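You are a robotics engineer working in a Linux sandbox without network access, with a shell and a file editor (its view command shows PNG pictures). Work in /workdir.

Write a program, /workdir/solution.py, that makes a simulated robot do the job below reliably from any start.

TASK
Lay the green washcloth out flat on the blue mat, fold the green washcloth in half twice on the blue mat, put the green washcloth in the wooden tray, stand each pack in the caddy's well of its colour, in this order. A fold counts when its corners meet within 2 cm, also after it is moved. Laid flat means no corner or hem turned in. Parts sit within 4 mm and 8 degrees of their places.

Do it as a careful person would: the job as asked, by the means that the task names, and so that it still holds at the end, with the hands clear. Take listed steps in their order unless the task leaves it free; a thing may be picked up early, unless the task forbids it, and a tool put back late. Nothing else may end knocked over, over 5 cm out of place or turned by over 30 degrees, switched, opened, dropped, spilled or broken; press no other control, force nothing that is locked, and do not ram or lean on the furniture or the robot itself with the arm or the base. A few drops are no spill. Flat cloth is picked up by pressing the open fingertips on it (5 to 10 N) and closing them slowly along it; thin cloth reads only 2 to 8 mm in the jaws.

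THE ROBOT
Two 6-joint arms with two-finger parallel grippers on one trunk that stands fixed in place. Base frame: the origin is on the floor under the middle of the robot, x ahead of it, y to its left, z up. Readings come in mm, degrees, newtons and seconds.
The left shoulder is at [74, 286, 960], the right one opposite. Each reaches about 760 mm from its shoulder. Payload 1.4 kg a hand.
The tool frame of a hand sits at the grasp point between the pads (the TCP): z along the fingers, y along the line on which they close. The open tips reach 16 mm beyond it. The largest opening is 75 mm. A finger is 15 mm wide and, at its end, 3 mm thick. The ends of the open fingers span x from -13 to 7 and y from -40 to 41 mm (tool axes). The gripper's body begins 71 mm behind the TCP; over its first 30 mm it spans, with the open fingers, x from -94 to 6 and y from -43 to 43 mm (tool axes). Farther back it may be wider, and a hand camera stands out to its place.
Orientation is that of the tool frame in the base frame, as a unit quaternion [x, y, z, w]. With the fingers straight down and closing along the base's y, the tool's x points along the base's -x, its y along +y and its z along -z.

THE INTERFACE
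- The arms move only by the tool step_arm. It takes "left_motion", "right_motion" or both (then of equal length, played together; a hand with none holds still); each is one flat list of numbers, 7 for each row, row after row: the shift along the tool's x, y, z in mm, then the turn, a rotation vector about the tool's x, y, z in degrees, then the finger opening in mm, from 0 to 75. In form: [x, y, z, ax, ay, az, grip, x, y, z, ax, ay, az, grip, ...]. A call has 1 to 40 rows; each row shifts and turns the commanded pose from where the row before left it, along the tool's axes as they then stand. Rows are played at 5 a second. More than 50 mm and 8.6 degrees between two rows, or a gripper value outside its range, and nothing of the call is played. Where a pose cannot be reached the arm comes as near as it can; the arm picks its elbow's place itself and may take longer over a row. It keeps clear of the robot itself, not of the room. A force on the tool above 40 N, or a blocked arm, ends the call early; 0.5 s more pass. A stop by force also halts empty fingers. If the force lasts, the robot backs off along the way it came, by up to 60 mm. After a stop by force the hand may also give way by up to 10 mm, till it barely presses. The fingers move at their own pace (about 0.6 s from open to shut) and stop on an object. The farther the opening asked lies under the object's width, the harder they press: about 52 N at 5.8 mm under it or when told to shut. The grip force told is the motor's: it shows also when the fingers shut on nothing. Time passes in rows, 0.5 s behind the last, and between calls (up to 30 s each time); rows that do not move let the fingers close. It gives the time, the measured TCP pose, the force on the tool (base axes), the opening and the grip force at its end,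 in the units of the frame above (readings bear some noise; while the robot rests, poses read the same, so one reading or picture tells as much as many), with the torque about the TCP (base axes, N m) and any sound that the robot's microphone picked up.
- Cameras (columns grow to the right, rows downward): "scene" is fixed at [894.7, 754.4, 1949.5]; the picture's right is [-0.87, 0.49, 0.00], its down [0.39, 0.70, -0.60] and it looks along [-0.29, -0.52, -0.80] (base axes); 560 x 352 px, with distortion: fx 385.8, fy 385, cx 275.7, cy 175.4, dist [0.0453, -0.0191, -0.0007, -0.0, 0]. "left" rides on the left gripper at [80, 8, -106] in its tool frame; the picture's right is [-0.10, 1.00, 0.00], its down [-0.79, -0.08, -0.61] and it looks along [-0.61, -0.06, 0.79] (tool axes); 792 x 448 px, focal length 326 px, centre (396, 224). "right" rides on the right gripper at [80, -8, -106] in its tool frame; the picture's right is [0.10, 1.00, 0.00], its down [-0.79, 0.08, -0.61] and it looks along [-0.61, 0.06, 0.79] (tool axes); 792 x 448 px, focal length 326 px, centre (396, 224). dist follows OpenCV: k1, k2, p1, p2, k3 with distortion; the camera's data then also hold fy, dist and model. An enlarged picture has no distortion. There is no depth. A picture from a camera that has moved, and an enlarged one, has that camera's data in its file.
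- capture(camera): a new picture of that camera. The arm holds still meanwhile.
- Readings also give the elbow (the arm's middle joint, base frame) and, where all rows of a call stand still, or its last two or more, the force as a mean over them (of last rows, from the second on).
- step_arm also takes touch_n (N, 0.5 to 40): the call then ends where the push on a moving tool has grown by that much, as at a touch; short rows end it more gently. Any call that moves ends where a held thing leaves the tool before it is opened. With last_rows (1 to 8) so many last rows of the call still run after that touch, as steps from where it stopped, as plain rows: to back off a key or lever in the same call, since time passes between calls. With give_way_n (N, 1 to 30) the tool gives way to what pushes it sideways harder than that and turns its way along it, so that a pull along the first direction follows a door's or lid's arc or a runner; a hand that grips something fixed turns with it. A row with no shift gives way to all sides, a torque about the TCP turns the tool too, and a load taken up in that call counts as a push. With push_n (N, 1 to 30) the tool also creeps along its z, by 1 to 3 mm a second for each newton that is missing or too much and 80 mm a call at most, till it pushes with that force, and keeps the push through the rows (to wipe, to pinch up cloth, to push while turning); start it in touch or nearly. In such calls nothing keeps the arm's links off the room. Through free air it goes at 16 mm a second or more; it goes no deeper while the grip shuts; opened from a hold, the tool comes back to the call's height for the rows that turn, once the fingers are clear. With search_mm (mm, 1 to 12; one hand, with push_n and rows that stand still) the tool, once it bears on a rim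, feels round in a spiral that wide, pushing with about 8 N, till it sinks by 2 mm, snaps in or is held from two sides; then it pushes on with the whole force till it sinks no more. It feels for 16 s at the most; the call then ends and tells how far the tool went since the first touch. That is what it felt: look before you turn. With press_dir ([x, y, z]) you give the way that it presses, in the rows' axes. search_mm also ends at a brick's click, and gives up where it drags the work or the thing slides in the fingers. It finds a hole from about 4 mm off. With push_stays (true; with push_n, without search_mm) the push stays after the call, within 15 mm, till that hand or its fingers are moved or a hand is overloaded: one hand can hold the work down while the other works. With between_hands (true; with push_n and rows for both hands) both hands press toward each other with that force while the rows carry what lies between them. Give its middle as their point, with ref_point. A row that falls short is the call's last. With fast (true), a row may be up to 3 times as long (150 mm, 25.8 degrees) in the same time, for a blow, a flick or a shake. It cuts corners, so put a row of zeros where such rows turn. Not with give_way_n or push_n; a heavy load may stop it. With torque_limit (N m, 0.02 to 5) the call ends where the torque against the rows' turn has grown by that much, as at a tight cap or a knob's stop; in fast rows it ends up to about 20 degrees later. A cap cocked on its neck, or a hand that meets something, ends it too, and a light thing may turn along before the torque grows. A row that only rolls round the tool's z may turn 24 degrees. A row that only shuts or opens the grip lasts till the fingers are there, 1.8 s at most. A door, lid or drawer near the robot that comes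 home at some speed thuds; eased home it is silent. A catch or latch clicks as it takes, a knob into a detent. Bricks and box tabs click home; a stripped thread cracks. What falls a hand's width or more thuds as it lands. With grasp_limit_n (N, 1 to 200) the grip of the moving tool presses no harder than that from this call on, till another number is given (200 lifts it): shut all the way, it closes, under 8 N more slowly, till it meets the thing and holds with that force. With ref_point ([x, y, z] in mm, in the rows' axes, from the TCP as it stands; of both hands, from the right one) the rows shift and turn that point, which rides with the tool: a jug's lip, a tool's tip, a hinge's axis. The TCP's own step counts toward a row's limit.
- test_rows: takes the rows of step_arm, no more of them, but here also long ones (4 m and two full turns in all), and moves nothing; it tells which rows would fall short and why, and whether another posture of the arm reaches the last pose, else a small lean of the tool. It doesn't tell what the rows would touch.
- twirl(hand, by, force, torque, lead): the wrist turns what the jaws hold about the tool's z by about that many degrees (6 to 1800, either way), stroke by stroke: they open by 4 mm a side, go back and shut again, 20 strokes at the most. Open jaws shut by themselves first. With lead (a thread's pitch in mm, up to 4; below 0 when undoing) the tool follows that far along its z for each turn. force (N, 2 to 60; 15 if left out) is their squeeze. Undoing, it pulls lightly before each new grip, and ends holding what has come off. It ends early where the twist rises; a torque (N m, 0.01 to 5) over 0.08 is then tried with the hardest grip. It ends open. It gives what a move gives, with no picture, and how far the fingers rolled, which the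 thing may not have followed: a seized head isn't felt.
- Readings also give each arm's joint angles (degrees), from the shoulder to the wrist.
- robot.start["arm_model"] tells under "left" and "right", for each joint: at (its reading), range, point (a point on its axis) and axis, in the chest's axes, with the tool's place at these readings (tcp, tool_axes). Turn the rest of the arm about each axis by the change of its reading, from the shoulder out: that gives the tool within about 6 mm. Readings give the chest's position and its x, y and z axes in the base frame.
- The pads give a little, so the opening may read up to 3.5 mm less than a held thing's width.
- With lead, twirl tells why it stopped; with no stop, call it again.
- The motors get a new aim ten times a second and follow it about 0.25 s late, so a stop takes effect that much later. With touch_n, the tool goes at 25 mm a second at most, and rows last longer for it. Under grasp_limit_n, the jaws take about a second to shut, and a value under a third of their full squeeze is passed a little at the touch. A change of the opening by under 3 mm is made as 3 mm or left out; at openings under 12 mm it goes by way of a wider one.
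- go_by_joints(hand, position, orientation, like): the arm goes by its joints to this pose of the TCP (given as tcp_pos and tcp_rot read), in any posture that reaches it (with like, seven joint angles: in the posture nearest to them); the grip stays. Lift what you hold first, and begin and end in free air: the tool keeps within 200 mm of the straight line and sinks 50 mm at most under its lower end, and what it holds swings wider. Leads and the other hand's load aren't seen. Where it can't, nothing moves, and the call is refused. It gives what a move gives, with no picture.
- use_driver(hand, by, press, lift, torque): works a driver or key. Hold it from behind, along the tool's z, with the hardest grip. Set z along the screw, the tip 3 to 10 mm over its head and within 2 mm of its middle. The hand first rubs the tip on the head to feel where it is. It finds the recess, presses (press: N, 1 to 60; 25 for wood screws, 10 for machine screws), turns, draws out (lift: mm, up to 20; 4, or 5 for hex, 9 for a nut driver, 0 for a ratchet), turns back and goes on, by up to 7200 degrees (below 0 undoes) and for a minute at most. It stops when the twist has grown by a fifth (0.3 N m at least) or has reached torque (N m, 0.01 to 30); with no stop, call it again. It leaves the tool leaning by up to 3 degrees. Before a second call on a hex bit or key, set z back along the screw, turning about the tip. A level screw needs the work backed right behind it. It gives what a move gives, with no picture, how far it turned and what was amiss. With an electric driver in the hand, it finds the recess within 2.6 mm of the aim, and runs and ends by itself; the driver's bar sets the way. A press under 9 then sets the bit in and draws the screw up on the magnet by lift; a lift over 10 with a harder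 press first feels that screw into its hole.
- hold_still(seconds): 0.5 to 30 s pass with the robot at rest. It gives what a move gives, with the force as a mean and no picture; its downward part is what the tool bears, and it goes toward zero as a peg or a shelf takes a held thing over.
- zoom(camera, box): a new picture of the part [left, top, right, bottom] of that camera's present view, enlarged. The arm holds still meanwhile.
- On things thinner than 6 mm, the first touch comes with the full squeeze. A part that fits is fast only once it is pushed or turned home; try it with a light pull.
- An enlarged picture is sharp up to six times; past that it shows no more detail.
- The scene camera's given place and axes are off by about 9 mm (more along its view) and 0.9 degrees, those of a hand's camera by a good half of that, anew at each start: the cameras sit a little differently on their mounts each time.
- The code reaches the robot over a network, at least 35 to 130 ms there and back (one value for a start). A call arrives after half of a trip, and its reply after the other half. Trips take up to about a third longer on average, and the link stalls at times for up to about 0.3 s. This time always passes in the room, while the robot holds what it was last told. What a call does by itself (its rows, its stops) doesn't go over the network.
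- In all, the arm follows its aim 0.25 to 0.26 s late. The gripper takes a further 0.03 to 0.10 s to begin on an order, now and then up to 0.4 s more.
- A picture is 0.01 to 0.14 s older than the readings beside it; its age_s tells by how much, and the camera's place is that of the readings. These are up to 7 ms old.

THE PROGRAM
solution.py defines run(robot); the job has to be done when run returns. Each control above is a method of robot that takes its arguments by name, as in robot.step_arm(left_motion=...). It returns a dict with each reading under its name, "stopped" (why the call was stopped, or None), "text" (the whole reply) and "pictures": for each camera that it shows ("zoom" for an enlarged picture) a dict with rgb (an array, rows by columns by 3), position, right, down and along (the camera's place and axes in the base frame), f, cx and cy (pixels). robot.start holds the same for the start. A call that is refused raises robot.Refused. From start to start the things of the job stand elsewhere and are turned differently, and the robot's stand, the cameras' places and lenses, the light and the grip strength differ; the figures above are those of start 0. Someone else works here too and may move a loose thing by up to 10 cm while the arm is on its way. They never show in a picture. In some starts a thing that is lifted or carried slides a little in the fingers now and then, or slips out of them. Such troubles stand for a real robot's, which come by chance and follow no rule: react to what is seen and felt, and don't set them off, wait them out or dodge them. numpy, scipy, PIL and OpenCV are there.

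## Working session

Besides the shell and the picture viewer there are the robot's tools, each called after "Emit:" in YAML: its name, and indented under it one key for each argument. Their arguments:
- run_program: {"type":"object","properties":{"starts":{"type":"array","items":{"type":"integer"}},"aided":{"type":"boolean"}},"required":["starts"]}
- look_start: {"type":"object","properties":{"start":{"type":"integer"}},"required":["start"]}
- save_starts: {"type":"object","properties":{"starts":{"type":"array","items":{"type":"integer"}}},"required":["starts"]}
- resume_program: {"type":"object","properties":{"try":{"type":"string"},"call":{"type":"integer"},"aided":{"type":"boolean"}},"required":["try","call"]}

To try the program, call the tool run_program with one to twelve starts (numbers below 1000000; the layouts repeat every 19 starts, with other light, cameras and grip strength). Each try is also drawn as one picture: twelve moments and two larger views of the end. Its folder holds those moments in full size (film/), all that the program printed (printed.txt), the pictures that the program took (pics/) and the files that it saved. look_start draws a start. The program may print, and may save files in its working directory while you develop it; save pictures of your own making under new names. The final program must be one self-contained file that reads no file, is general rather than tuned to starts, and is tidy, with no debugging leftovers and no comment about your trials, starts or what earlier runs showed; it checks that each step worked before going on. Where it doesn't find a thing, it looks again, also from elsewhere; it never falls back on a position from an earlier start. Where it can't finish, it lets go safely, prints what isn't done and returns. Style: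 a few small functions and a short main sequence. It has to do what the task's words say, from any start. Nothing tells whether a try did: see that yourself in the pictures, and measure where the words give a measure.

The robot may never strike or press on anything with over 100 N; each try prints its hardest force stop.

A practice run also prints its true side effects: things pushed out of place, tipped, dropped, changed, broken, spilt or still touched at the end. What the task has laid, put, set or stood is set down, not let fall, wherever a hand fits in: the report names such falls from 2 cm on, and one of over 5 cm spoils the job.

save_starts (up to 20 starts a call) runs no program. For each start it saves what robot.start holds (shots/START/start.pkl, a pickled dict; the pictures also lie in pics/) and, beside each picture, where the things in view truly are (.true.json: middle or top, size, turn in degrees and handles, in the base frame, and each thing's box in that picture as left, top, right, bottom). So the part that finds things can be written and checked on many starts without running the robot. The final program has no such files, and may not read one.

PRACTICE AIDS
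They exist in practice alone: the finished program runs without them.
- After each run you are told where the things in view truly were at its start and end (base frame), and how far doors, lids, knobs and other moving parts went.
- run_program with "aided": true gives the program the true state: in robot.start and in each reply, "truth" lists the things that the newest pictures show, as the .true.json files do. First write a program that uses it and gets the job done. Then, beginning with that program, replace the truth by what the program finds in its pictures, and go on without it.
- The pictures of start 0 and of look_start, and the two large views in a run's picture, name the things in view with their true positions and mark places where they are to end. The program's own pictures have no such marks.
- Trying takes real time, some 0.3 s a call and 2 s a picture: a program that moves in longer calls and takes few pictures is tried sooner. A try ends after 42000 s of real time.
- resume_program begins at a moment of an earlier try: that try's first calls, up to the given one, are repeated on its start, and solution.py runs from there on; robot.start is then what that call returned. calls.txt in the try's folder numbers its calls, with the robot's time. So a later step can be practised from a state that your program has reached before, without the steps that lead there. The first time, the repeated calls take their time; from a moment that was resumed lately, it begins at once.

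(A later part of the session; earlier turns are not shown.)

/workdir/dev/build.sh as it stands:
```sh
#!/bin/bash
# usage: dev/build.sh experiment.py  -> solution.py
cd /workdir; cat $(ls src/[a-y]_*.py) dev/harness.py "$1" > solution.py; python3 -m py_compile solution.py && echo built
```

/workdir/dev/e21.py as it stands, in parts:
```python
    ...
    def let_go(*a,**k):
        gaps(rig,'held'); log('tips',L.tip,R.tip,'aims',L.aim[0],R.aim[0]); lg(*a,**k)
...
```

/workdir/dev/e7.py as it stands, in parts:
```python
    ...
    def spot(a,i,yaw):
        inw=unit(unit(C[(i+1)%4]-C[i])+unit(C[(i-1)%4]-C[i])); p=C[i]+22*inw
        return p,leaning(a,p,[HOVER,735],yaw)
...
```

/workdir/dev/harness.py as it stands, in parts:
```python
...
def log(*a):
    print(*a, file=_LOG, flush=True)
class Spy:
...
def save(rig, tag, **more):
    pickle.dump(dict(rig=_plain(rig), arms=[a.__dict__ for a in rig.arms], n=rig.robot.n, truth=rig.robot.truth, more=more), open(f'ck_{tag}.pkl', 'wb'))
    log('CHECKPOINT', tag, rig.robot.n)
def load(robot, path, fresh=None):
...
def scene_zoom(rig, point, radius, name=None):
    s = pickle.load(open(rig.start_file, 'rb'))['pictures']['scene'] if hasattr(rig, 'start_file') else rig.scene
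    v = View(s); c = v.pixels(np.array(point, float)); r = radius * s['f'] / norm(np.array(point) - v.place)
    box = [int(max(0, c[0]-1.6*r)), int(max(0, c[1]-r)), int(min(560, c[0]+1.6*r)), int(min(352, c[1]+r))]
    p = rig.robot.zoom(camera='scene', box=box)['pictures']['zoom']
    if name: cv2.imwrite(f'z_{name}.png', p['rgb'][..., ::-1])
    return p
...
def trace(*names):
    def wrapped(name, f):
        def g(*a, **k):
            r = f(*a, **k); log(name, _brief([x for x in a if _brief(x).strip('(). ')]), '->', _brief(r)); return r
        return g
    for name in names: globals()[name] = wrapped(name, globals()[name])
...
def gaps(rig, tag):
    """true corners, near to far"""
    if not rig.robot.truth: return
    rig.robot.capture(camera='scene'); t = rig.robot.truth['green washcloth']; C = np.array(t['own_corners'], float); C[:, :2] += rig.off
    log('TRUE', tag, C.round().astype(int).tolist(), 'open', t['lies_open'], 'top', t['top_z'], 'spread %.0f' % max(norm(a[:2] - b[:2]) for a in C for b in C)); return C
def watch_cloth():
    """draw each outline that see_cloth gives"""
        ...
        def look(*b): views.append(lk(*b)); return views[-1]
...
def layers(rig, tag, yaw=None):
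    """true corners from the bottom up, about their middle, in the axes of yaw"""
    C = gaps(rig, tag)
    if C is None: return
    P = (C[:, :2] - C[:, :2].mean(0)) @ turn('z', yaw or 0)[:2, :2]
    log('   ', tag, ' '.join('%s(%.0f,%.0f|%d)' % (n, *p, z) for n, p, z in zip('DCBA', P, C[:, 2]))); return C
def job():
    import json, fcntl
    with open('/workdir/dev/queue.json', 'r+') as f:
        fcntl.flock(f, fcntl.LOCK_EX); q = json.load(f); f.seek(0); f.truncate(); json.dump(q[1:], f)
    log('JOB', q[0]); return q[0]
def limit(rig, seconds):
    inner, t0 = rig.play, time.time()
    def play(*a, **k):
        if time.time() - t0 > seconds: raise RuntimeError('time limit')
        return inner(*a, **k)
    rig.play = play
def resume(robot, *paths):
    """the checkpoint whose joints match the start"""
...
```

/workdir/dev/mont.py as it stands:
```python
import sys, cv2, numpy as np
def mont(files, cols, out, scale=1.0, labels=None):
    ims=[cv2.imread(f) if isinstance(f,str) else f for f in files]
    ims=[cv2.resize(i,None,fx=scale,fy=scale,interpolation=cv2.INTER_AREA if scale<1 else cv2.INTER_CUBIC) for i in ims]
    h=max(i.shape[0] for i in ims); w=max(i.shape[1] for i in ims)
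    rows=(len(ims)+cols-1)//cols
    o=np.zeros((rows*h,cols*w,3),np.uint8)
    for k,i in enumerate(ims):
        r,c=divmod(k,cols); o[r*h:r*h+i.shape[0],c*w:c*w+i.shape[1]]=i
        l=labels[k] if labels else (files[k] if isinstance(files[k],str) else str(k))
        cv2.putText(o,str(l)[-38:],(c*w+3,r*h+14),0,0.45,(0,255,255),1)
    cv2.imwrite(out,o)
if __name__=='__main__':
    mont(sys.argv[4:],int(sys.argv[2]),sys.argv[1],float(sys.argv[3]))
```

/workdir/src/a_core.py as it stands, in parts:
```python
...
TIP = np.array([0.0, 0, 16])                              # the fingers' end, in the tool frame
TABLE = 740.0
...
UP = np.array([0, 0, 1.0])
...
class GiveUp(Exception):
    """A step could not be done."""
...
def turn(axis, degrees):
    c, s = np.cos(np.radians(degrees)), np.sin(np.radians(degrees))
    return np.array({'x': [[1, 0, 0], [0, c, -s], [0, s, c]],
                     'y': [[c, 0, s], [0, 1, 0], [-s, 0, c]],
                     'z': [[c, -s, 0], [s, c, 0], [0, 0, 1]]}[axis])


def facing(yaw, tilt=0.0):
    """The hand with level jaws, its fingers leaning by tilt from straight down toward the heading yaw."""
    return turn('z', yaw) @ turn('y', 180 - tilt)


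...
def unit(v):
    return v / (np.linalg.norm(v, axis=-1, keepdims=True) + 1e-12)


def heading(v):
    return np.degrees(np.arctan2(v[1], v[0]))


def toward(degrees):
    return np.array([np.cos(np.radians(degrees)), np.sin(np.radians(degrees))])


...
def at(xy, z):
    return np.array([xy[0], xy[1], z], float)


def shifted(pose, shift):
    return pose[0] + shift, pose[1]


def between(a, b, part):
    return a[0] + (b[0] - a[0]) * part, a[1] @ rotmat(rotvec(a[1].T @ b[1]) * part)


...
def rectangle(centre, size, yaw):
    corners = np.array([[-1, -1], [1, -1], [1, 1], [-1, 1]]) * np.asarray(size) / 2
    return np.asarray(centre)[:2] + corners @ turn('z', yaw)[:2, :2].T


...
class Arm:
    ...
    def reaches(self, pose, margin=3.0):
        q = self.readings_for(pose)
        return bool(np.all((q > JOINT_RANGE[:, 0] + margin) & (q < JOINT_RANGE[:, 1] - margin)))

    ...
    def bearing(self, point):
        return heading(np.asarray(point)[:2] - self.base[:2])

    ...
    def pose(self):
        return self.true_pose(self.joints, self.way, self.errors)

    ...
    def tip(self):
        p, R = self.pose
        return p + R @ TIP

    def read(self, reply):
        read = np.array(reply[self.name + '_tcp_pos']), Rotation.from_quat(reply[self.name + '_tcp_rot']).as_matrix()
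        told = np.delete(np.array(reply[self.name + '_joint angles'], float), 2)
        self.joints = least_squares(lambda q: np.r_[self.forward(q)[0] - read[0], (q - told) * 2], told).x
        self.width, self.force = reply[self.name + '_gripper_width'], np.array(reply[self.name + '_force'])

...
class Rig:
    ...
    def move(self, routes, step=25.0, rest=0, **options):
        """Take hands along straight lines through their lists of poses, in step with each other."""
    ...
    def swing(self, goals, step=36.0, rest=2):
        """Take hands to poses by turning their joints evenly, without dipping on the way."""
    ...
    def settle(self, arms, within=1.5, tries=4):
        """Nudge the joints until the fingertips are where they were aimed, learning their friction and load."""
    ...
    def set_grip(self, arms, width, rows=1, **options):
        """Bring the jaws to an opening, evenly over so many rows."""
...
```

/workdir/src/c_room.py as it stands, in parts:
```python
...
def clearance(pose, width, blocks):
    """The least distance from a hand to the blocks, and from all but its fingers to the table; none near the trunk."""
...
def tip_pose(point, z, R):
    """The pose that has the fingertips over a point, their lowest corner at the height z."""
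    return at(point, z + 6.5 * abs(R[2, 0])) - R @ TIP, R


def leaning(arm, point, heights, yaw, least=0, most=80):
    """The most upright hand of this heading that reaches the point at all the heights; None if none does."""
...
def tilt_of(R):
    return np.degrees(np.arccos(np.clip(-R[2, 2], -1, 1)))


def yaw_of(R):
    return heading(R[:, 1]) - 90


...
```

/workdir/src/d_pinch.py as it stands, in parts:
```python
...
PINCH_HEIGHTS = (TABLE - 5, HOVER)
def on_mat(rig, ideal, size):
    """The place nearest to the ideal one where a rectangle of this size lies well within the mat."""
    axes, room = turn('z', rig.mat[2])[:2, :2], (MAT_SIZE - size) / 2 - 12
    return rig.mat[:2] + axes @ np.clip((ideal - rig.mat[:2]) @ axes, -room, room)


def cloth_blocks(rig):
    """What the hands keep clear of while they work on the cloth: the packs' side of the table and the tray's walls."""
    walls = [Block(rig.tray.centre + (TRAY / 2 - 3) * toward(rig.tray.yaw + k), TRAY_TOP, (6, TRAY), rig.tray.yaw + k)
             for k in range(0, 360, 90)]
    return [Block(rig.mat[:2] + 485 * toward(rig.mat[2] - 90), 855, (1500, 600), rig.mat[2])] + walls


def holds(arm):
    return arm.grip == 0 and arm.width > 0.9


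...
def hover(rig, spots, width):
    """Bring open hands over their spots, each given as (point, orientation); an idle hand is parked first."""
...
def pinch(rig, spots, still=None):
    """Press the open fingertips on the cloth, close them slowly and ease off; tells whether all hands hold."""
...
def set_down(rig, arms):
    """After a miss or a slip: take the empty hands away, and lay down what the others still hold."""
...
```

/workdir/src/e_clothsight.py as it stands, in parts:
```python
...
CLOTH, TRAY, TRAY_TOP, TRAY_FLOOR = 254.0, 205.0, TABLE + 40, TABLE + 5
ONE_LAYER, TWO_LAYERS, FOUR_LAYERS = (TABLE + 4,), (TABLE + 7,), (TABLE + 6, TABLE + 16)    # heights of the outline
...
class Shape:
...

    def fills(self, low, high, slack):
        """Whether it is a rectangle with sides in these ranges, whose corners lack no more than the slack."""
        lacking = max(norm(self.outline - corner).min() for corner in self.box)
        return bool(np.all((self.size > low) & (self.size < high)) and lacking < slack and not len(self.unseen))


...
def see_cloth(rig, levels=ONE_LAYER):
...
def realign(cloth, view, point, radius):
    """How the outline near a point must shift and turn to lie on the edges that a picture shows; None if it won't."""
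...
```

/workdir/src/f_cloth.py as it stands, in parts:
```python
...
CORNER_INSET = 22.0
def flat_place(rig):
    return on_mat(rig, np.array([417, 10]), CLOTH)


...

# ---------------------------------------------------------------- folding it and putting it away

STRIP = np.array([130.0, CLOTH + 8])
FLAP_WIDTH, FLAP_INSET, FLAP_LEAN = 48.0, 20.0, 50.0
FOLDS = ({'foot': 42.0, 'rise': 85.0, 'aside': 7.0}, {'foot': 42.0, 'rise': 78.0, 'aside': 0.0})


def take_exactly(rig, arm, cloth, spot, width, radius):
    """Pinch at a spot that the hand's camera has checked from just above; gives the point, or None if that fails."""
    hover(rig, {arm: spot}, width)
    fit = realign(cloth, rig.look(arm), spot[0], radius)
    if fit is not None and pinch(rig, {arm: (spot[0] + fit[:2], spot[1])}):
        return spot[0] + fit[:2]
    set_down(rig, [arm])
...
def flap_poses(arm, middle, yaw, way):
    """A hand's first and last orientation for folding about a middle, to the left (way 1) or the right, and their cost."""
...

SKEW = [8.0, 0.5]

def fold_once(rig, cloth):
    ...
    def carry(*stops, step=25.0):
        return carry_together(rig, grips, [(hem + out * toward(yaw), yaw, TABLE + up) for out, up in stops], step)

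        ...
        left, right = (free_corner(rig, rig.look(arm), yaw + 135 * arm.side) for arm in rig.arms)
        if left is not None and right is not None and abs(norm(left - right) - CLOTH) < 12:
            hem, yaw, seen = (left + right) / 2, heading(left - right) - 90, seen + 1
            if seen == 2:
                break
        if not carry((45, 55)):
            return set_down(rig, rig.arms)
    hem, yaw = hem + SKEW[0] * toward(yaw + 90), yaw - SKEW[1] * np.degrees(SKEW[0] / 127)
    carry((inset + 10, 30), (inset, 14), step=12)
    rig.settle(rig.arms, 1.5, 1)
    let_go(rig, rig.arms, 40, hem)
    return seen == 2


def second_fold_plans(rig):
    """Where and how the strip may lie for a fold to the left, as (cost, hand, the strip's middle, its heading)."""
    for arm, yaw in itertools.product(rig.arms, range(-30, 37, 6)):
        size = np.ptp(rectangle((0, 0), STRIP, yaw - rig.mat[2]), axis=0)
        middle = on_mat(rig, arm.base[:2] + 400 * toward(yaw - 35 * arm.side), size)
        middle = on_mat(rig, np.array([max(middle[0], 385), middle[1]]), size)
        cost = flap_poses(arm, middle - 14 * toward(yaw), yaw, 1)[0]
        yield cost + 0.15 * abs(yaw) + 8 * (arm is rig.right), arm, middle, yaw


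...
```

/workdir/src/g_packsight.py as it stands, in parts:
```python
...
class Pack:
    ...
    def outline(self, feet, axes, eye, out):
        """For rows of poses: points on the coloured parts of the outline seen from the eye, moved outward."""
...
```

```bash
cd /workdir; for r in runs/031*; do echo $r; grep -v "^  #\|^TRUE" $r/log.txt | cut -c1-200; python dev/mont.py /tmp/m.png 3 0.6 $r/z_*.png $r/t_02.png; done
```

```text
runs/031_start16
RESUME /workdir/runs/030_start16/ck_fold2.pkl 0.07912451963323199
JOB {'corner': 3, 'inset': 22, 'open': 72}
SEE 1 S([393.9, 68.5] [134.9, 131.5] yaw -0.7 a 0.26 u 0) views 2 lack 10.8 fill 0.953 [[346, 140], [338, 138], [339, 125], [339, 131]] [749.0, 744.0, 767.0, 757.0] 0.26 spread 17
    before D(6,6|749) C(-2,4|744) B(-2,-8|767) A(-2,-2|757)
R R(-45,0)
pinch ({left:([342.9, 119.6] R(-45,0))}) -> True
width 8.2
    hang D(-0,-0|958) C(-5,2|947) B(2,-3|973) A(4,2|969)
    laid D(-0,-0|769) C(-5,2|757) B(2,-3|783) A(4,2|780)
SEE 2 S([392.9, 66.8] [136.3, 135.3] yaw 3.4 a 0.25 u 0) views 2 lack 12.6 fill 0.891 [[340, 132], [337, 138], [330, 118], [331, 122]] [750.0, 744.0, 767.0, 760.0] 0.26 spread 21
    after D(6,4|750) C(2,10|744) B(-4,-10|767) A(-4,-6|760)
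```

View /tmp/m.png

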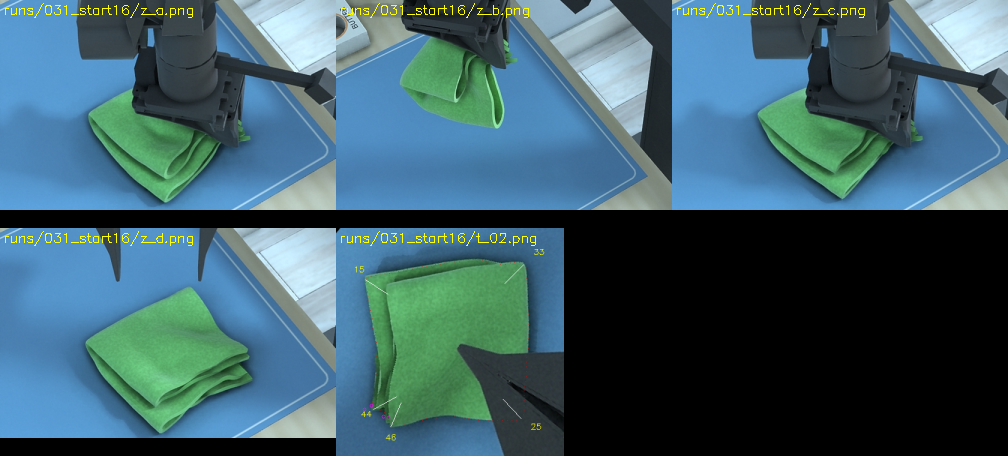

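Emit:
resume_program:
  try: "runs/030_start16"
  call: 138
  aided: true

```text
start 16: the program ran to its end; ended at 334 s after 28 calls; force stops 0; side effects: none; picture: runs/032_start16/film.png
truly, at the start (base frame, mm): green washcloth middle [380.0, 353.0, 755.0], its own corners [[462.0, 366.0, 768.0], [461.0, 292.0, 743.0], [399.0, 230.0, 744.0], [268.0, 425.0, 744.0]], 46% lying open; blue mat top [478.0, 0.0, 741.0], turned -90.0 degrees; towel basket top [656.0, 335.0, 745.0], turned -91.0 degrees; baby shampoo bottle middle [414.0, -330.0, 795.0], turned 126.0 degrees; hair rinse bottle middle [488.0, -473.0, 790.0], turned -93.0 degrees; curl spray can middle [316.0, -247.0, 792.0], turned 177.0 degrees; hair butter jar middle [385.0, -432.0, 767.0], turned 98.0 degrees; scalp oil bottle middle [385.0, -230.0, 775.0], turned -68.0 degrees; hair foam bottle middle [333.0, -312.0, 782.0], turned 85.0 degrees; white hair wash caddy middle [538.0, -310.0, 755.0], turned -90.0 degrees
truly, at the end (base frame, mm): green washcloth middle [410.0, 74.0, 756.0], its own corners [[375.0, 150.0, 744.0], [410.0, 62.0, 743.0], [348.0, 127.0, 757.0], [358.0, 137.0, 749.0]], 27% lying open; blue mat top [478.0, 0.0, 741.0], turned -90.0 degrees; towel basket top [656.0, 335.0, 745.0], turned -91.0 degrees; baby shampoo bottle middle [414.0, -330.0, 795.0], turned 126.0 degrees; hair rinse bottle middle [488.0, -473.0, 790.0], turned -93.0 degrees; curl spray can middle [316.0, -247.0, 792.0], turned 177.0 degrees; hair butter jar middle [385.0, -432.0, 767.0], turned 98.0 degrees; scalp oil bottle middle [385.0, -230.0, 775.0], turned -68.0 degrees; hair foam bottle middle [333.0, -312.0, 782.0], turned 85.0 degrees; white hair wash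 caddy middle [538.0, -310.0, 755.0], turned -90.0 degrees; wooden tray middle [656.0, 335.0, 760.0], turned -91.0 degrees
```

Emit:
resume_program:
  try: "runs/030_start16"
  call: 138
  aided: true

```text
start 16: the program ran to its end; ended at 316 s after 29 calls; force stops 0; side effects: none; picture: runs/033_start16/film.png
truly, at the start (base frame, mm): green washcloth middle [380.0, 353.0, 755.0], its own corners [[462.0, 366.0, 768.0], [461.0, 292.0, 743.0], [399.0, 230.0, 744.0], [268.0, 425.0, 744.0]], 46% lying open; blue mat top [478.0, 0.0, 741.0], turned -90.0 degrees; towel basket top [656.0, 335.0, 745.0], turned -91.0 degrees; baby shampoo bottle middle [414.0, -330.0, 795.0], turned 126.0 degrees; hair rinse bottle middle [488.0, -473.0, 790.0], turned -93.0 degrees; curl spray can middle [316.0, -247.0, 792.0], turned 177.0 degrees; hair butter jar middle [385.0, -432.0, 767.0], turned 98.0 degrees; scalp oil bottle middle [385.0, -230.0, 775.0], turned -68.0 degrees; hair foam bottle middle [333.0, -312.0, 782.0], turned 85.0 degrees; white hair wash caddy middle [538.0, -310.0, 755.0], turned -90.0 degrees
truly, at the end (base frame, mm): green washcloth middle [412.0, 59.0, 757.0], its own corners [[372.0, 130.0, 744.0], [348.0, 93.0, 745.0], [352.0, 110.0, 762.0], [361.0, 119.0, 753.0]], 26% lying open; blue mat top [478.0, 0.0, 741.0], turned -90.0 degrees; towel basket top [656.0, 335.0, 745.0], turned -91.0 degrees; baby shampoo bottle middle [414.0, -330.0, 795.0], turned 126.0 degrees; hair rinse bottle middle [488.0, -473.0, 790.0], turned -93.0 degrees; curl spray can middle [316.0, -247.0, 792.0], turned 177.0 degrees; hair butter jar middle [385.0, -432.0, 767.0], turned 98.0 degrees; scalp oil bottle middle [385.0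, -230.0, 775.0], turned -68.0 degrees; hair foam bottle middle [333.0, -312.0, 782.0], turned 85.0 degrees; white hair wash caddy middle [538.0, -310.0, 755.0], turned -90.0 degrees; wooden tray middle [656.0, 335.0, 760.0], turned -91.0 degrees
```

```bash
cd /workdir; for r in runs/032* runs/033*; do echo $r; grep -v "^  #\|^TRUE\|^SEE" $r/log.txt | cut -c1-200;  done; python dev/mont.py /tmp/m.png 4 0.6 runs/032*/z_*.png runs/033*/z_*.png
```

```text
runs/032_start16
RESUME /workdir/runs/030_start16/ck_fold2.pkl 0.07912451963323199
JOB {'corner': 2, 'inset': 22, 'open': 72, 'flip': 180}
    before D(6,6|749) C(-2,4|744) B(-2,-8|767) A(-2,-2|757)
R R(43,0)
pinch ({left:([446.2, 117.3] R(43,0))}) -> True
width 8.2
    hang D(15,4|888) C(26,-1|860) B(-34,-2|897) A(-7,-1|881)
    laid D(10,28|744) C(30,-56|743) B(-26,9|752) A(-12,18|746)
    after D(2,31|744) C(37,-57|743) B(-25,8|757) A(-15,18|749)
runs/033_start16
RESUME /workdir/runs/030_start16/ck_fold2.pkl 0.07912451963323199
JOB {'corner': 0, 'inset': 22, 'open': 72, 'arm': 1}
    before D(6,6|749) C(-2,4|744) B(-2,-8|767) A(-2,-2|757)
R R(43,0)
pinch ({right:([341.0, 18.5] R(43,0))}) -> True
width 8.8
    hang D(-3,-2|895) C(3,-22|872) B(-2,12|943) A(2,12|919)
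    laid D(20,1|747) C(-10,-9|745) B(-10,-2|765) A(-0,11|758)
    after D(14,17|744) C(-10,-20|745) B(-6,-3|762) A(3,6|753)
```

View /tmp/m.png

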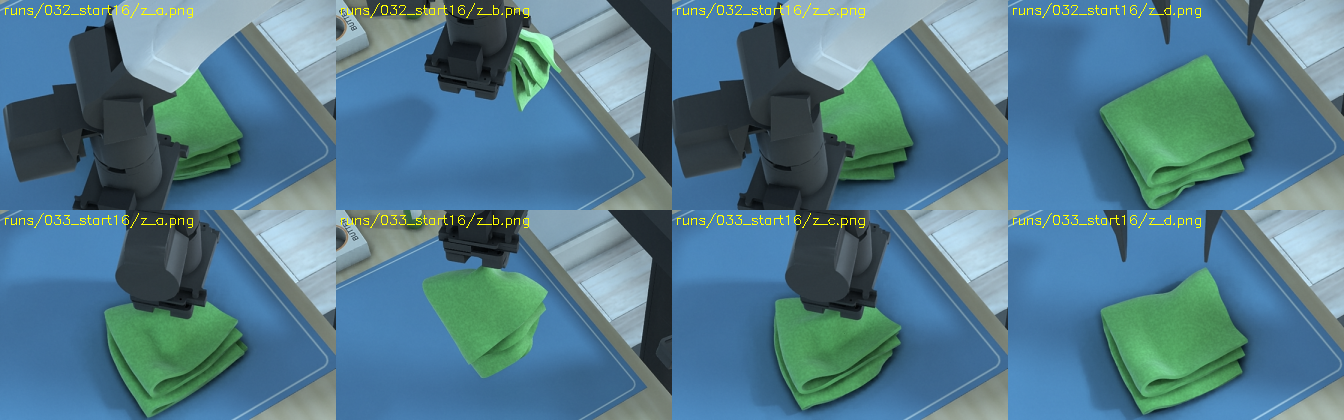

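```bash
cd /workdir
python - <<'E'
p='/workdir/dev/harness.py'; s=open(p).read()
s=s.replace("""log('TRUE', tag, C.round().astype(int).tolist(), 'open',""","""log('TRUE', tag, C.round().astype(int).tolist(), 'mid', np.round(np.array(t['centre']) + at(rig.off, 0)), 'open',""")
open(p,'w').write(s)
E
python -c "
import json;d=json.load(open([f for f in __import__('glob').glob('/workdir/shots/16/pics/*scene.true.json')][0]));print([ (k) for t in (d if isinstance(d,list) else d['things']) if 'cloth' in t['name'] for k in t])"
cat > dev/e23.py <<'E'
watch_cloth(); trace('pinch','realign')
def run(robot):
    rig,_=resume(robot,'030_*/ck_fold2.pkl'); L,R=rig.arms; limit(rig,500); J=job()
    try:
        pad=see_cloth(rig,FOUR_LAYERS); layers(rig,'before',0)
        arm=L; corner=pad.box[3]; inward=unit(pad.centre-corner); point=corner+J['inset']*inward; yaw=heading(inward)
        Rg=facing(yaw,J['tilt']); log('reach',[arm.reaches(tip_pose(point,z,Rg)) for z in PINCH_HEIGHTS],clearance(tip_pose(point,741,Rg),72,[]))
        hover(rig,{arm:(point,Rg)},72); pinch(rig,{arm:(point,Rg)}); log('width',arm.width); scene_zoom(rig,at(pad.centre,780),110,'a')
        goal=np.array([470,100.]); out=toward(-20); Rl=facing(-20,J['tilt'])
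        rig.move({arm:[tip_pose(point,TABLE+50,Rg),tip_pose(goal+out*J['out'],TABLE+170,Rl)]},15,rest=2); scene_zoom(rig,at(goal,850),130,'b'); layers(rig,'hang',0); log('tip',arm.tip)
        rig.move({arm:[tip_pose(goal+out*J['out'],TABLE+170,facing(-20,J['tilt']+25))]},15,rest=2); scene_zoom(rig,at(goal,850),130,'b2'); layers(rig,'hang+25',0); log('tip',arm.tip)
        rig.move({arm:[tip_pose(goal+out*J['out'],TABLE+110,facing(-20,J['tilt']+20)),tip_pose(goal,TABLE+J['z'],Rl)]},15,rest=1); scene_zoom(rig,at(goal+[50,0],780),110,'c'); layers(rig,'laid',0)
        let_go(rig,[arm],J.get('wide',60)); pad=see_cloth(rig,FOUR_LAYERS); layers(rig,'after',pad.yaw); scene_zoom(rig,at(pad.centre,780),110,'d')
    except Exception:
        log(traceback.format_exc()); print('EXC')
E
dev/build.sh dev/e23.py; echo '[{"inset":24,"tilt":36,"out":50,"z":15}]' > dev/queue.json
```

```text
['name', 'centre', 'corners', 'top_z', 'own_corners', 'lies_open', 'box']
built
```

Emit:
resume_program:
  try: "runs/030_start16"
  call: 138
  aided: true

```text
start 16: the program ran to its end; ended at 307 s after 29 calls; force stops 0; side effects: none; picture: runs/034_start16/film.png
truly, at the start (base frame, mm): green washcloth middle [380.0, 353.0, 755.0], its own corners [[462.0, 366.0, 768.0], [461.0, 292.0, 743.0], [399.0, 230.0, 744.0], [268.0, 425.0, 744.0]], 46% lying open; blue mat top [478.0, 0.0, 741.0], turned -90.0 degrees; towel basket top [656.0, 335.0, 745.0], turned -91.0 degrees; baby shampoo bottle middle [414.0, -330.0, 795.0], turned 126.0 degrees; hair rinse bottle middle [488.0, -473.0, 790.0], turned -93.0 degrees; curl spray can middle [316.0, -247.0, 792.0], turned 177.0 degrees; hair butter jar middle [385.0, -432.0, 767.0], turned 98.0 degrees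; scalp oil bottle middle [385.0, -230.0, 775.0], turned -68.0 degrees; hair foam bottle middle [333.0, -312.0, 782.0], turned 85.0 degrees; white hair wash caddy middle [538.0, -310.0, 755.0], turned -90.0 degrees
truly, at the end (base frame, mm): green washcloth middle [533.0, 77.0, 757.0], its own corners [[468.0, 115.0, 748.0], [472.0, 117.0, 744.0], [464.0, 106.0, 767.0], [464.0, 113.0, 757.0]], 26% lying open; blue mat top [478.0, 0.0, 741.0], turned -90.0 degrees; towel basket top [656.0, 335.0, 745.0], turned -91.0 degrees; baby shampoo bottle middle [414.0, -330.0, 795.0], turned 126.0 degrees; hair rinse bottle middle [488.0, -473.0, 790.0], turned -93.0 degrees; curl spray can middle [316.0, -247.0, 792.0], turned 177.0 degrees; hair butter jar middle [385.0, -432.0, 767.0], turned 98.0 degrees; scalp oil bottle middle [385.0, -230.0, 775.0], turned -68.0 degrees; hair foam bottle middle [333.0, -312.0, 782.0], turned 85.0 degrees; white hair wash caddy middle [538.0, -310.0, 755.0], turned -90.0 degrees; wooden tray middle [656.0, 335.0, 760.0], turned -91.0 degrees
```

```bash
cd /workdir; for r in runs/034*; do echo $r; grep -v "^  #\|^SEE" $r/log.txt | cut -c1-200;  done; python dev/mont.py /tmp/m.png 3 0.7 runs/034*/z_*.png runs/034*/t_02.png
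```

```text
runs/034_start16
RESUME /workdir/runs/030_start16/ck_fold2.pkl 0.07912451963323199
JOB {'inset': 24, 'tilt': 36, 'out': 50, 'z': 15}
TRUE before [[346, 140, 749], [338, 138, 744], [339, 125, 767], [339, 131, 757]] mid [399.  72. 754.] open 0.26 top 782.0 spread 17
    before D(6,6|749) C(-2,4|744) B(-2,-8|767) A(-2,-2|757)
reach [True, True] 37.09444576481292
pinch ({left:([343.1, 117.3] R(-44,36))}) -> True
width 4.8
TRUE hang [[504, 85, 921], [500, 88, 914], [511, 82, 950], [507, 84, 937]] mid [546.  64. 880.] open 0.17 top 953.0 spread 13
    hang D(-2,0|921) C(-6,3|914) B(6,-3|950) A(2,-1|937)
tip [513.   81.  914.6]
TRUE hang+25 [[505, 85, 910], [503, 87, 902], [500, 87, 940], [501, 86, 926]] mid [546.  68. 885.] open 0.16 top 953.0 spread 5
    hang+25 D(3,-1|910) C(1,1|902) B(-2,1|940) A(-1,-0|926)
tip [514.1  80.5 912.2]
TRUE laid [[463, 102, 765], [459, 106, 758], [470, 100, 793], [466, 102, 781]] mid [526.  77. 760.] open 0.23 top 802.0 spread 13
    laid D(-2,-0|765) C(-6,4|758) B(6,-2|793) A(2,-0|781)
TRUE after [[459, 117, 748], [463, 119, 744], [455, 108, 767], [455, 115, 757]] mid [524.  79. 757.] open 0.26 top 784.0 spread 14
    after D(1,2|748) C(6,3|744) B(-4,-6|767) A(-3,1|757)
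```

View /tmp/m.png

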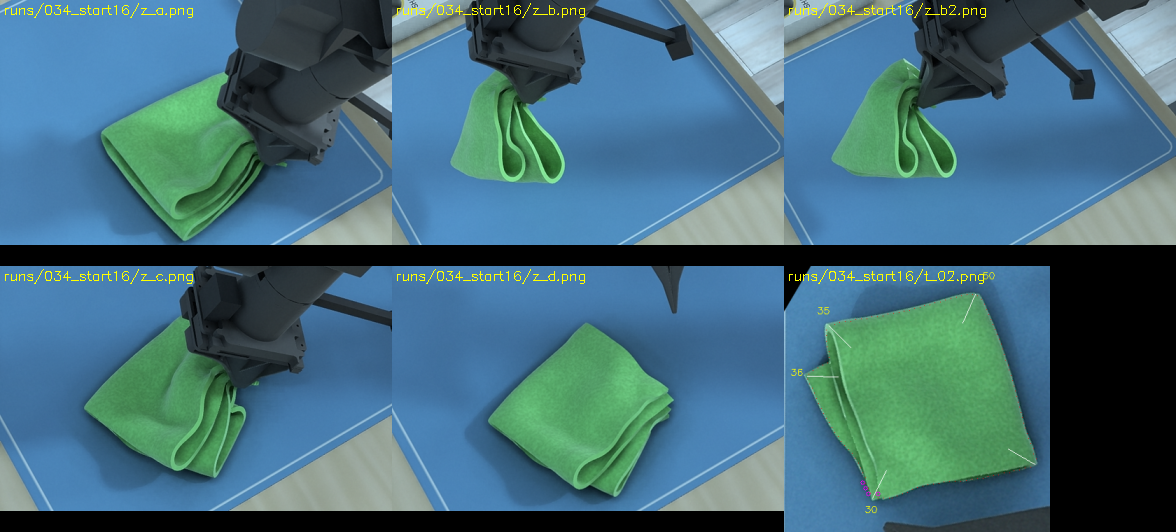

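```bash
cd /workdir
python - <<'E'
p='src/e_clothsight.py'; s=open(p).read()
s=s.replace('''    def fills(self, low, high, slack):''','''    def tip(self, outward):
        return self.outline[(self.outline @ toward(outward)).argmax()]

    def fills(self, low, high, slack):''')
open(p,'w').write(s)
p='src/f_cloth.py'; s=open(p).read()
a=s.index('# ---------------------------------------------------------------- folding it')
b=s.index('SKEW = ')
c=s.index('def second_fold_plans(')
fold1=s[b:c].replace('SKEW = [8.0, 0.5]','SKEW = [5.0, 0.5]').replace("carry((inset + 10, 30), (inset, 14), step=12)","carry((21, 30), (11, 14), step=12)")
s=s[:a]+'''# ---------------------------------------------------------------- folding it and putting it away

FLAP = {'along': 50.0, 'inset': 20.0, 'foot': 34.0, 'aside': 2.0, 'still': True, 'lean': 50.0, 'rise': 78.0}


def take_exactly(rig, arm, cloth, corner, spot, width, still=None):
    """Pinch near a corner, which the hand's camera first checks from just above; tells whether the hand holds."""
    hover(rig, {arm: spot}, width)
    fit = realign(cloth, rig.look(arm), corner, 100)
    return fit is not None and pinch(rig, {arm: (spot[0] + fit[:2], spot[1])}, still) or set_down(rig, [arm])


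'''+fold1+'''def flap_poses(arm, start, goal, yaw):
    """A hand's first and last orientation for carrying a flap leftward from start to goal, after their cost."""
    first = leaning(arm, start, PINCH_HEIGHTS, yaw, most=48)
    for tilt in range(0, 49, 3) if first is not None else ():
        last = turn('z', yaw) @ turn('x', -FLAP['lean']) @ facing(0, tilt)
        if all(arm.reaches(tip_pose(goal, z, last)) for z in (TABLE + 15, TABLE + 100)):
            return max(tilt, 1.2 * tilt_of(first)), first, last
    return np.inf, None, None


def fold_again(rig, strip):
    """Carry the strip's right end over to its left, leaning the hand so that the flap springs open flat."""
    right, left = strip.tip(strip.yaw - 135), strip.tip(strip.yaw + 135)
    across = unit(left - right)
    yaw = heading(across) - 90
    start = right + FLAP['along'] * toward(yaw) + FLAP['inset'] * across
    goal = left + (FLAP['along'] + FLAP['aside']) * toward(yaw) - FLAP['foot'] * across
    arm = min(rig.arms, key=lambda arm: flap_poses(arm, start, goal, yaw)[0] + 8 * (arm is rig.right))
    _, first, last = flap_poses(arm, start, goal, yaw)
    if first is None or not take_exactly(rig, arm, strip, right, (start, first), 48, left if FLAP['still'] else None):
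        return False
    start = arm.tip[:2]

    def arc(parts, end):
        poses = []
        for part in parts:
            R = between((start, first), (start, last), part)[1]
            point = start + (end - start) * (1 - np.cos(np.pi * part)) / 2
            poses.append((at(point, TABLE + 18 + FLAP['rise'] * np.sin(np.pi * part)) - R @ TIP, R))
        return rig.move({arm: poses}, 15, rest=1) and holds(arm)

    if not arc(np.linspace(0.1, 0.8, 8), goal - 15 * across):
        return set_down(rig, [arm])
    fit = realign(strip, rig.look(arm), left, 100)
    arc([0.9, 1], goal if fit is None else goal + fit[:2])
    rig.settle([arm], 1.5, 1)
    slip_out(rig, arm, 36)
    return True


def tray_plans(rig, arm):
    """Ways to end with the pad inside the tray, as (cost, the way from the held corner across the pad, last pose)."""
    tray, blocks = rig.tray, cloth_blocks(rig)
    for off, nearer, z in itertools.product(range(-45, 46, 5), (0, 12, 24), range(8, 42, 8)):
        yaw = arm.bearing(tray.centre) + off
        middle = tray.centre - toward(arm.bearing(tray.centre)) * nearer
        corners = (rectangle(middle, (120, 120), yaw + 45) - tray.centre) @ turn('z', tray.yaw)[:2, :2]
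        room, point = TRAY / 2 - 5 - np.abs(corners).max(), middle - toward(yaw) * (85 - CORNER_INSET)
        R = leaning(arm, point, [TRAY_FLOOR + z], yaw, most=62) if room > 8 else None
        if R is not None and clearance(tip_pose(point, TRAY_FLOOR + z, R), 56, blocks) > 6:
            yield 0.8 * z + 0.6 * tilt_of(R) - room + 0.1 * abs(off), toward(yaw), tip_pose(point, TRAY_FLOOR + z, R)


def nearest_in_reach(arm, pose, most_tilt):
    for back in range(0, 300, 8):
        nearer = shifted(pose, -back * at(toward(arm.bearing(pose[0])), 0))
        R = leaning(arm, nearer[0] + nearer[1] @ TIP, [nearer[0][2]], yaw_of(pose[1]), int(tilt_of(pose[1])), most_tilt)
        if R is not None:
            return tip_pose(nearer[0] + nearer[1] @ TIP, nearer[0][2], R)
    return pose


def into_tray(rig, pad):
    """Squeeze the corner where the cloth's four corners lie, and lay the pad in the tray by drawing it back."""
    arm, corner, inward = rig.left, pad.tip(pad.yaw + 135), toward(pad.yaw - 45)
    plan = min(tray_plans(rig, arm), key=lambda plan: plan[0], default=None)
    if plan is None:
        raise GiveUp('the wooden tray is out of reach')
    _, across, last = plan
    point = corner + 22 * inward
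    grasps = [facing(pad.yaw - 45, tilt) for tilt in sorted(range(0, 40, 3), key=lambda tilt: abs(tilt - tilt_of(last[1])))]
    grasps = [R for R in grasps for poses in [[tip_pose(point, z, R) for z in PINCH_HEIGHTS]]
              if all(arm.reaches(pose) and clearance(pose, 72, cloth_blocks(rig)) > 9 for pose in poses)]
    if not grasps or not take_exactly(rig, arm, pad, corner, (point, grasps[0]), 72):
        return False
    lay = [nearest_in_reach(arm, shifted(last, at(across * out, up)), 66) for out, up in ((130, 165), (130, 115), (50, 35))]
    lift = [tip_pose(point + inward * out, TABLE + up, grasps[0]) for out, up in ((0, 50), (50, 180))]
    if not (rig.move({arm: lift}, 15) and holds(arm) and rig.swing({arm: lay[0]}, 20) and holds(arm)
            and rig.move({arm: lay[1:] + [last]}, 15, rest=1)):
        return set_down(rig, [arm])
    rig.set_grip([arm], 56, rows=4)
    rig.move({arm: [shifted(arm.aim, UP * 12 - 15 * arm.aim[1][:, 2]), shifted(arm.aim, UP * 80 - 40 * arm.aim[1][:, 2])]}, 12)
    return True
'''
s=s.replace("return on_mat(rig, np.array([417, 10]), CLOTH)","return on_mat(rig, np.array([417, 10]), CLOTH + np.array([0, 40]))")
open(p,'w').write(s)
E
cat > dev/e24.py <<'E'
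watch_cloth(); trace('pinch','realign','fold_again','into_tray')
def run(robot):
    rig,_=resume(robot,'029_*/ck_fold1.pkl','030_*/ck_fold1.pkl'); L,R=rig.arms; limit(rig,700)
    global slip_out
    so=slip_out
    def slip_out(rig,arm,w):
        gaps(rig,'held'); log('tip',arm.tip,'aim',arm.aim[0]+arm.aim[1]@TIP,'w',arm.width); scene_zoom(rig,arm.tip,110,'a'); so(rig,arm,w)
    try:
        strip=see_cloth(rig,TWO_LAYERS); layers(rig,'fold1',strip.yaw)
        fold_again(rig,strip); pad=see_cloth(rig,FOUR_LAYERS); layers(rig,'fold2',pad.yaw); save(rig,'fold2')
        into_tray(rig,pad); pad=see_cloth(rig,FOUR_LAYERS); layers(rig,'tray',pad.yaw)
    except Exception:
        log(traceback.format_exc()); print('EXC')
E
dev/build.sh dev/e24.py
```

```text
built
```

Emit:
resume_program:
  try: "runs/029_start12"
  call: 105
  aided: true

```text
start 12: the program ran to its end; ended at 267 s after 44 calls; force stops 0; side effects: none; picture: runs/035_start12/film.png
truly, at the start (base frame, mm): green washcloth middle [384.0, 308.0, 757.0], its own corners [[472.0, 336.0, 752.0], [465.0, 249.0, 743.0], [446.0, 216.0, 756.0], [267.0, 372.0, 749.0]], 40% lying open; blue mat top [478.0, -50.0, 741.0], turned -90.0 degrees; towel basket top [685.0, 274.0, 745.0], turned -113.0 degrees; baby shampoo bottle middle [338.0, -337.0, 795.0], turned -120.0 degrees; hair rinse bottle middle [298.0, -413.0, 790.0], turned 119.0 degrees; curl spray can middle [398.0, -412.0, 792.0], turned -117.0 degrees; hair butter jar middle [367.0, -525.0, 767.0], turned 151.0 degrees; scalp oil bottle middle [333.0, -276.0, 775.0], turned 106.0 degrees; hair foam bottle middle [527.0, -518.0, 782.0], turned 109.0 degrees; white hair wash caddy middle [538.0, -360.0,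 755.0], turned -90.0 degrees
truly, at the end (base frame, mm): green washcloth middle [688.0, 269.0, 760.0], its own corners [[603.0, 253.0, 750.0], [607.0, 239.0, 748.0], [612.0, 241.0, 768.0], [613.0, 239.0, 760.0]], 25% lying open; blue mat top [478.0, -50.0, 741.0], turned -90.0 degrees; towel basket top [685.0, 274.0, 745.0], turned -113.0 degrees; baby shampoo bottle middle [338.0, -337.0, 795.0], turned -120.0 degrees; hair rinse bottle middle [298.0, -413.0, 790.0], turned 119.0 degrees; curl spray can middle [398.0, -412.0, 792.0], turned -117.0 degrees; hair butter jar middle [367.0, -525.0, 767.0], turned 151.0 degrees; scalp oil bottle middle [333.0, -276.0, 775.0], turned 106.0 degrees; hair foam bottle middle [527.0, -518.0, 782.0], turned 109.0 degrees; wooden tray middle [685.0, 274.0, 760.0], turned -113.0 degrees; white hair wash caddy middle [538.0, -360.0, 755.0], turned -90.0 degrees; yellow toddler t-shirt middle [497.0, 592.0, 760.0], its own corners (two of the hem, then the upper outer ends) [[452.0, 613.0, 741.0], [484.0, 609.0, 742.0], [435.0, 622.0, 743.0], [527.0, 538.0, 741.0]], the middle of its top edge [504.0, 661.0, 742.0], 28% lying open
```

Emit:
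resume_program:
  try: "runs/030_start16"
  call: 120
  aided: true

```text
start 16: the program ran to its end; ended at 300 s after 46 calls; force stops 0; side effects: none; picture: runs/036_start16/film.png
truly, at the start (base frame, mm): green washcloth middle [380.0, 353.0, 755.0], its own corners [[462.0, 366.0, 768.0], [461.0, 292.0, 743.0], [399.0, 230.0, 744.0], [268.0, 425.0, 744.0]], 46% lying open; blue mat top [478.0, 0.0, 741.0], turned -90.0 degrees; towel basket top [656.0, 335.0, 745.0], turned -91.0 degrees; baby shampoo bottle middle [414.0, -330.0, 795.0], turned 126.0 degrees; hair rinse bottle middle [488.0, -473.0, 790.0], turned -93.0 degrees; curl spray can middle [316.0, -247.0, 792.0], turned 177.0 degrees; hair butter jar middle [385.0, -432.0, 767.0], turned 98.0 degrees; scalp oil bottle middle [385.0, -230.0, 775.0], turned -68.0 degrees; hair foam bottle middle [333.0, -312.0, 782.0], turned 85.0 degrees; white hair wash caddy middle [538.0, -310.0, 755.0], turned -90.0 degrees
truly, at the end (base frame, mm): green washcloth middle [650.0, 336.0, 760.0], its own corners [[588.0, 285.0, 756.0], [585.0, 279.0, 748.0], [595.0, 274.0, 770.0], [590.0, 274.0, 759.0]], 24% lying open; blue mat top [478.0, 0.0, 741.0], turned -90.0 degrees; towel basket top [656.0, 335.0, 745.0], turned -91.0 degrees; baby shampoo bottle middle [414.0, -330.0, 795.0], turned 126.0 degrees; hair rinse bottle middle [488.0, -473.0, 790.0], turned -93.0 degrees; curl spray can middle [316.0, -247.0, 792.0], turned 177.0 degrees; hair butter jar middle [385.0, -432.0, 767.0], turned 98.0 degrees; scalp oil bottle middle [385.0, -230.0, 775.0], turned -68.0 degrees; hair foam bottle middle [333.0, -312.0, 782.0], turned 85.0 degrees; wooden tray middle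 [656.0, 335.0, 760.0], turned -91.0 degrees; white hair wash caddy middle [538.0, -310.0, 755.0], turned -90.0 degrees; yellow toddler t-shirt middle [497.0, 642.0, 760.0], its own corners (two of the hem, then the upper outer ends) [[452.0, 663.0, 741.0], [484.0, 659.0, 742.0], [435.0, 672.0, 743.0], [527.0, 588.0, 741.0]], the middle of its top edge [504.0, 711.0, 742.0], 28% lying open
```

```bash
cd /workdir; for r in runs/035* runs/036*; do echo $r; grep -v "^  #\|^SEE" $r/log.txt | cut -c1-170;  done; python dev/mont.py /tmp/m.png 3 0.8 runs/035*/z_a.png runs/035*/t_0[23].png runs/036*/z_a.png runs/036*/t_0[23].png
```

```text
runs/035_start12
RESUME /workdir/runs/029_start12/ck_fold1.pkl 0.07785060051554024
TRUE fold1 [[353, 135, 761], [342, 137, 744], [315, -119, 744], [319, -104, 750]] mid [393.   6. 748.] open 0.52 top 762.0 spread 257
    fold1 D(8,124|761) C(-3,125|744) B(-4,-132|744) A(-1,-117|750)
realign (S([395.6, 7.4] [135.7, 265.4] yaw -5.9 a 0.53 u 0) [319.1, -114.1] 100) -> [-3.5, -3.1, 0.1]
pinch ({left:([367.3, -102.0] R(-5,9))} [343.2, 136.7]) -> True
realign (S([395.6, 7.4] [135.7, 265.4] yaw -5.9 a 0.53 u 0) [343.2, 136.7] 100) -> [1.5, -11.4, 0.2]
TRUE held [[351, 128, 761], [339, 129, 744], [347, 79, 785], [347, 109, 775]] mid [397.  56. 754.] open 0.27 top 789.0 spread 51
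tip [393.6  86.9 757.3] aim [393.4  86.4 758. ] w 8.0
fold_again (S([395.6, 7.4] [135.7, 265.4] yaw -5.9 a 0.53 u 0)) -> True
TRUE fold2 [[353, 133, 760], [341, 131, 745], [339, 114, 765], [343, 118, 760]] mid [397.  58. 753.] open 0.28 top 783.0 spread 24
    fold2 D(8,10|760) C(-4,7|745) B(-4,-10|765) A(-0,-6|760)
CHECKPOINT fold2 131
realign (S([401.1, 59.8] [139.0, 138.9] yaw -5.7 a 0.27 u 0) [341.3, 125.2] 100) -> [1.1, -3.9, 0.6]
pinch ({left:([356.4, 104.2] R(-51,27))} None) -> True
into_tray (S([401.1, 59.8] [139.0, 138.9] yaw -5.7 a 0.27 u 0)) -> True
TRUE tray [[603, 253, 750], [607, 239, 748], [612, 241, 768], [613, 239, 760]] mid [688. 269. 760.] open 0.25 top 783.0 spread 17
    tray D(-10,6|750) C(0,-4|748) B(4,-0|768) A(6,-2|760)
runs/036_start16
RESUME /workdir/runs/030_start16/ck_fold1.pkl 0.10219029772965063
TRUE fold1 [[353, 148, 751], [344, 148, 745], [334, -107, 746], [334, -92, 753]] mid [402.  21. 748.] open 0.51 top 762.0 spread 256
    fold1 D(5,124|751) C(-4,124|745) B(0,-131|746) A(-1,-116|753)
realign (S([400.4, 12.9] [131.1, 271.6] yaw -3.3 a 0.51 u 0) [334.7, -110.3] 100) -> [0.9, -0.7, 1.9]
pinch ({left:([386.3, -92.9] R(-2,9))} [344.2, 142.3]) -> True
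realign (S([400.4, 12.9] [131.1, 271.6] yaw -3.3 a 0.51 u 0) [344.2, 142.3] 100) -> [-4.8, -5.5, -0.8]
TRUE held [[343, 139, 752], [335, 138, 745], [353, 93, 787], [347, 138, 768]] mid [396.  73. 754.] open 0.26 top 788.0 spread 48
tip [387.9 100.  757.3] aim [389.8 100.9 757.9] w 5.1
fold_again (S([400.4, 12.9] [131.1, 271.6] yaw -3.3 a 0.51 u 0)) -> True
TRUE fold2 [[338, 138, 749], [330, 137, 744], [335, 130, 766], [332, 138, 756]] mid [394.  76. 753.] open 0.27 top 784.0 spread 9
    fold2 D(4,2|749) C(-4,1|744) B(1,-6|766) A(-2,2|756)
CHECKPOINT fold2 146
realign (S([389.1, 71.5] [130.2, 132.0] yaw 0.0 a 0.25 u 0) [329.2, 136.1] 100) -> [-0.4, -2.8, 2.0]
pinch ({left:([344.3, 117.7] R(-45,15))} None) -> True
into_tray (S([389.1, 71.5] [130.2, 132.0] yaw 0.0 a 0.25 u 0)) -> True
TRUE tray [[579, 287, 756], [576, 281, 748], [586, 276, 770], [581, 276, 759]] mid [641. 338. 760.] open 0.24 top 785.0 spread 13
    tray D(-2,7|756) C(-5,1|748) B(6,-4|770) A(1,-4|759)
```

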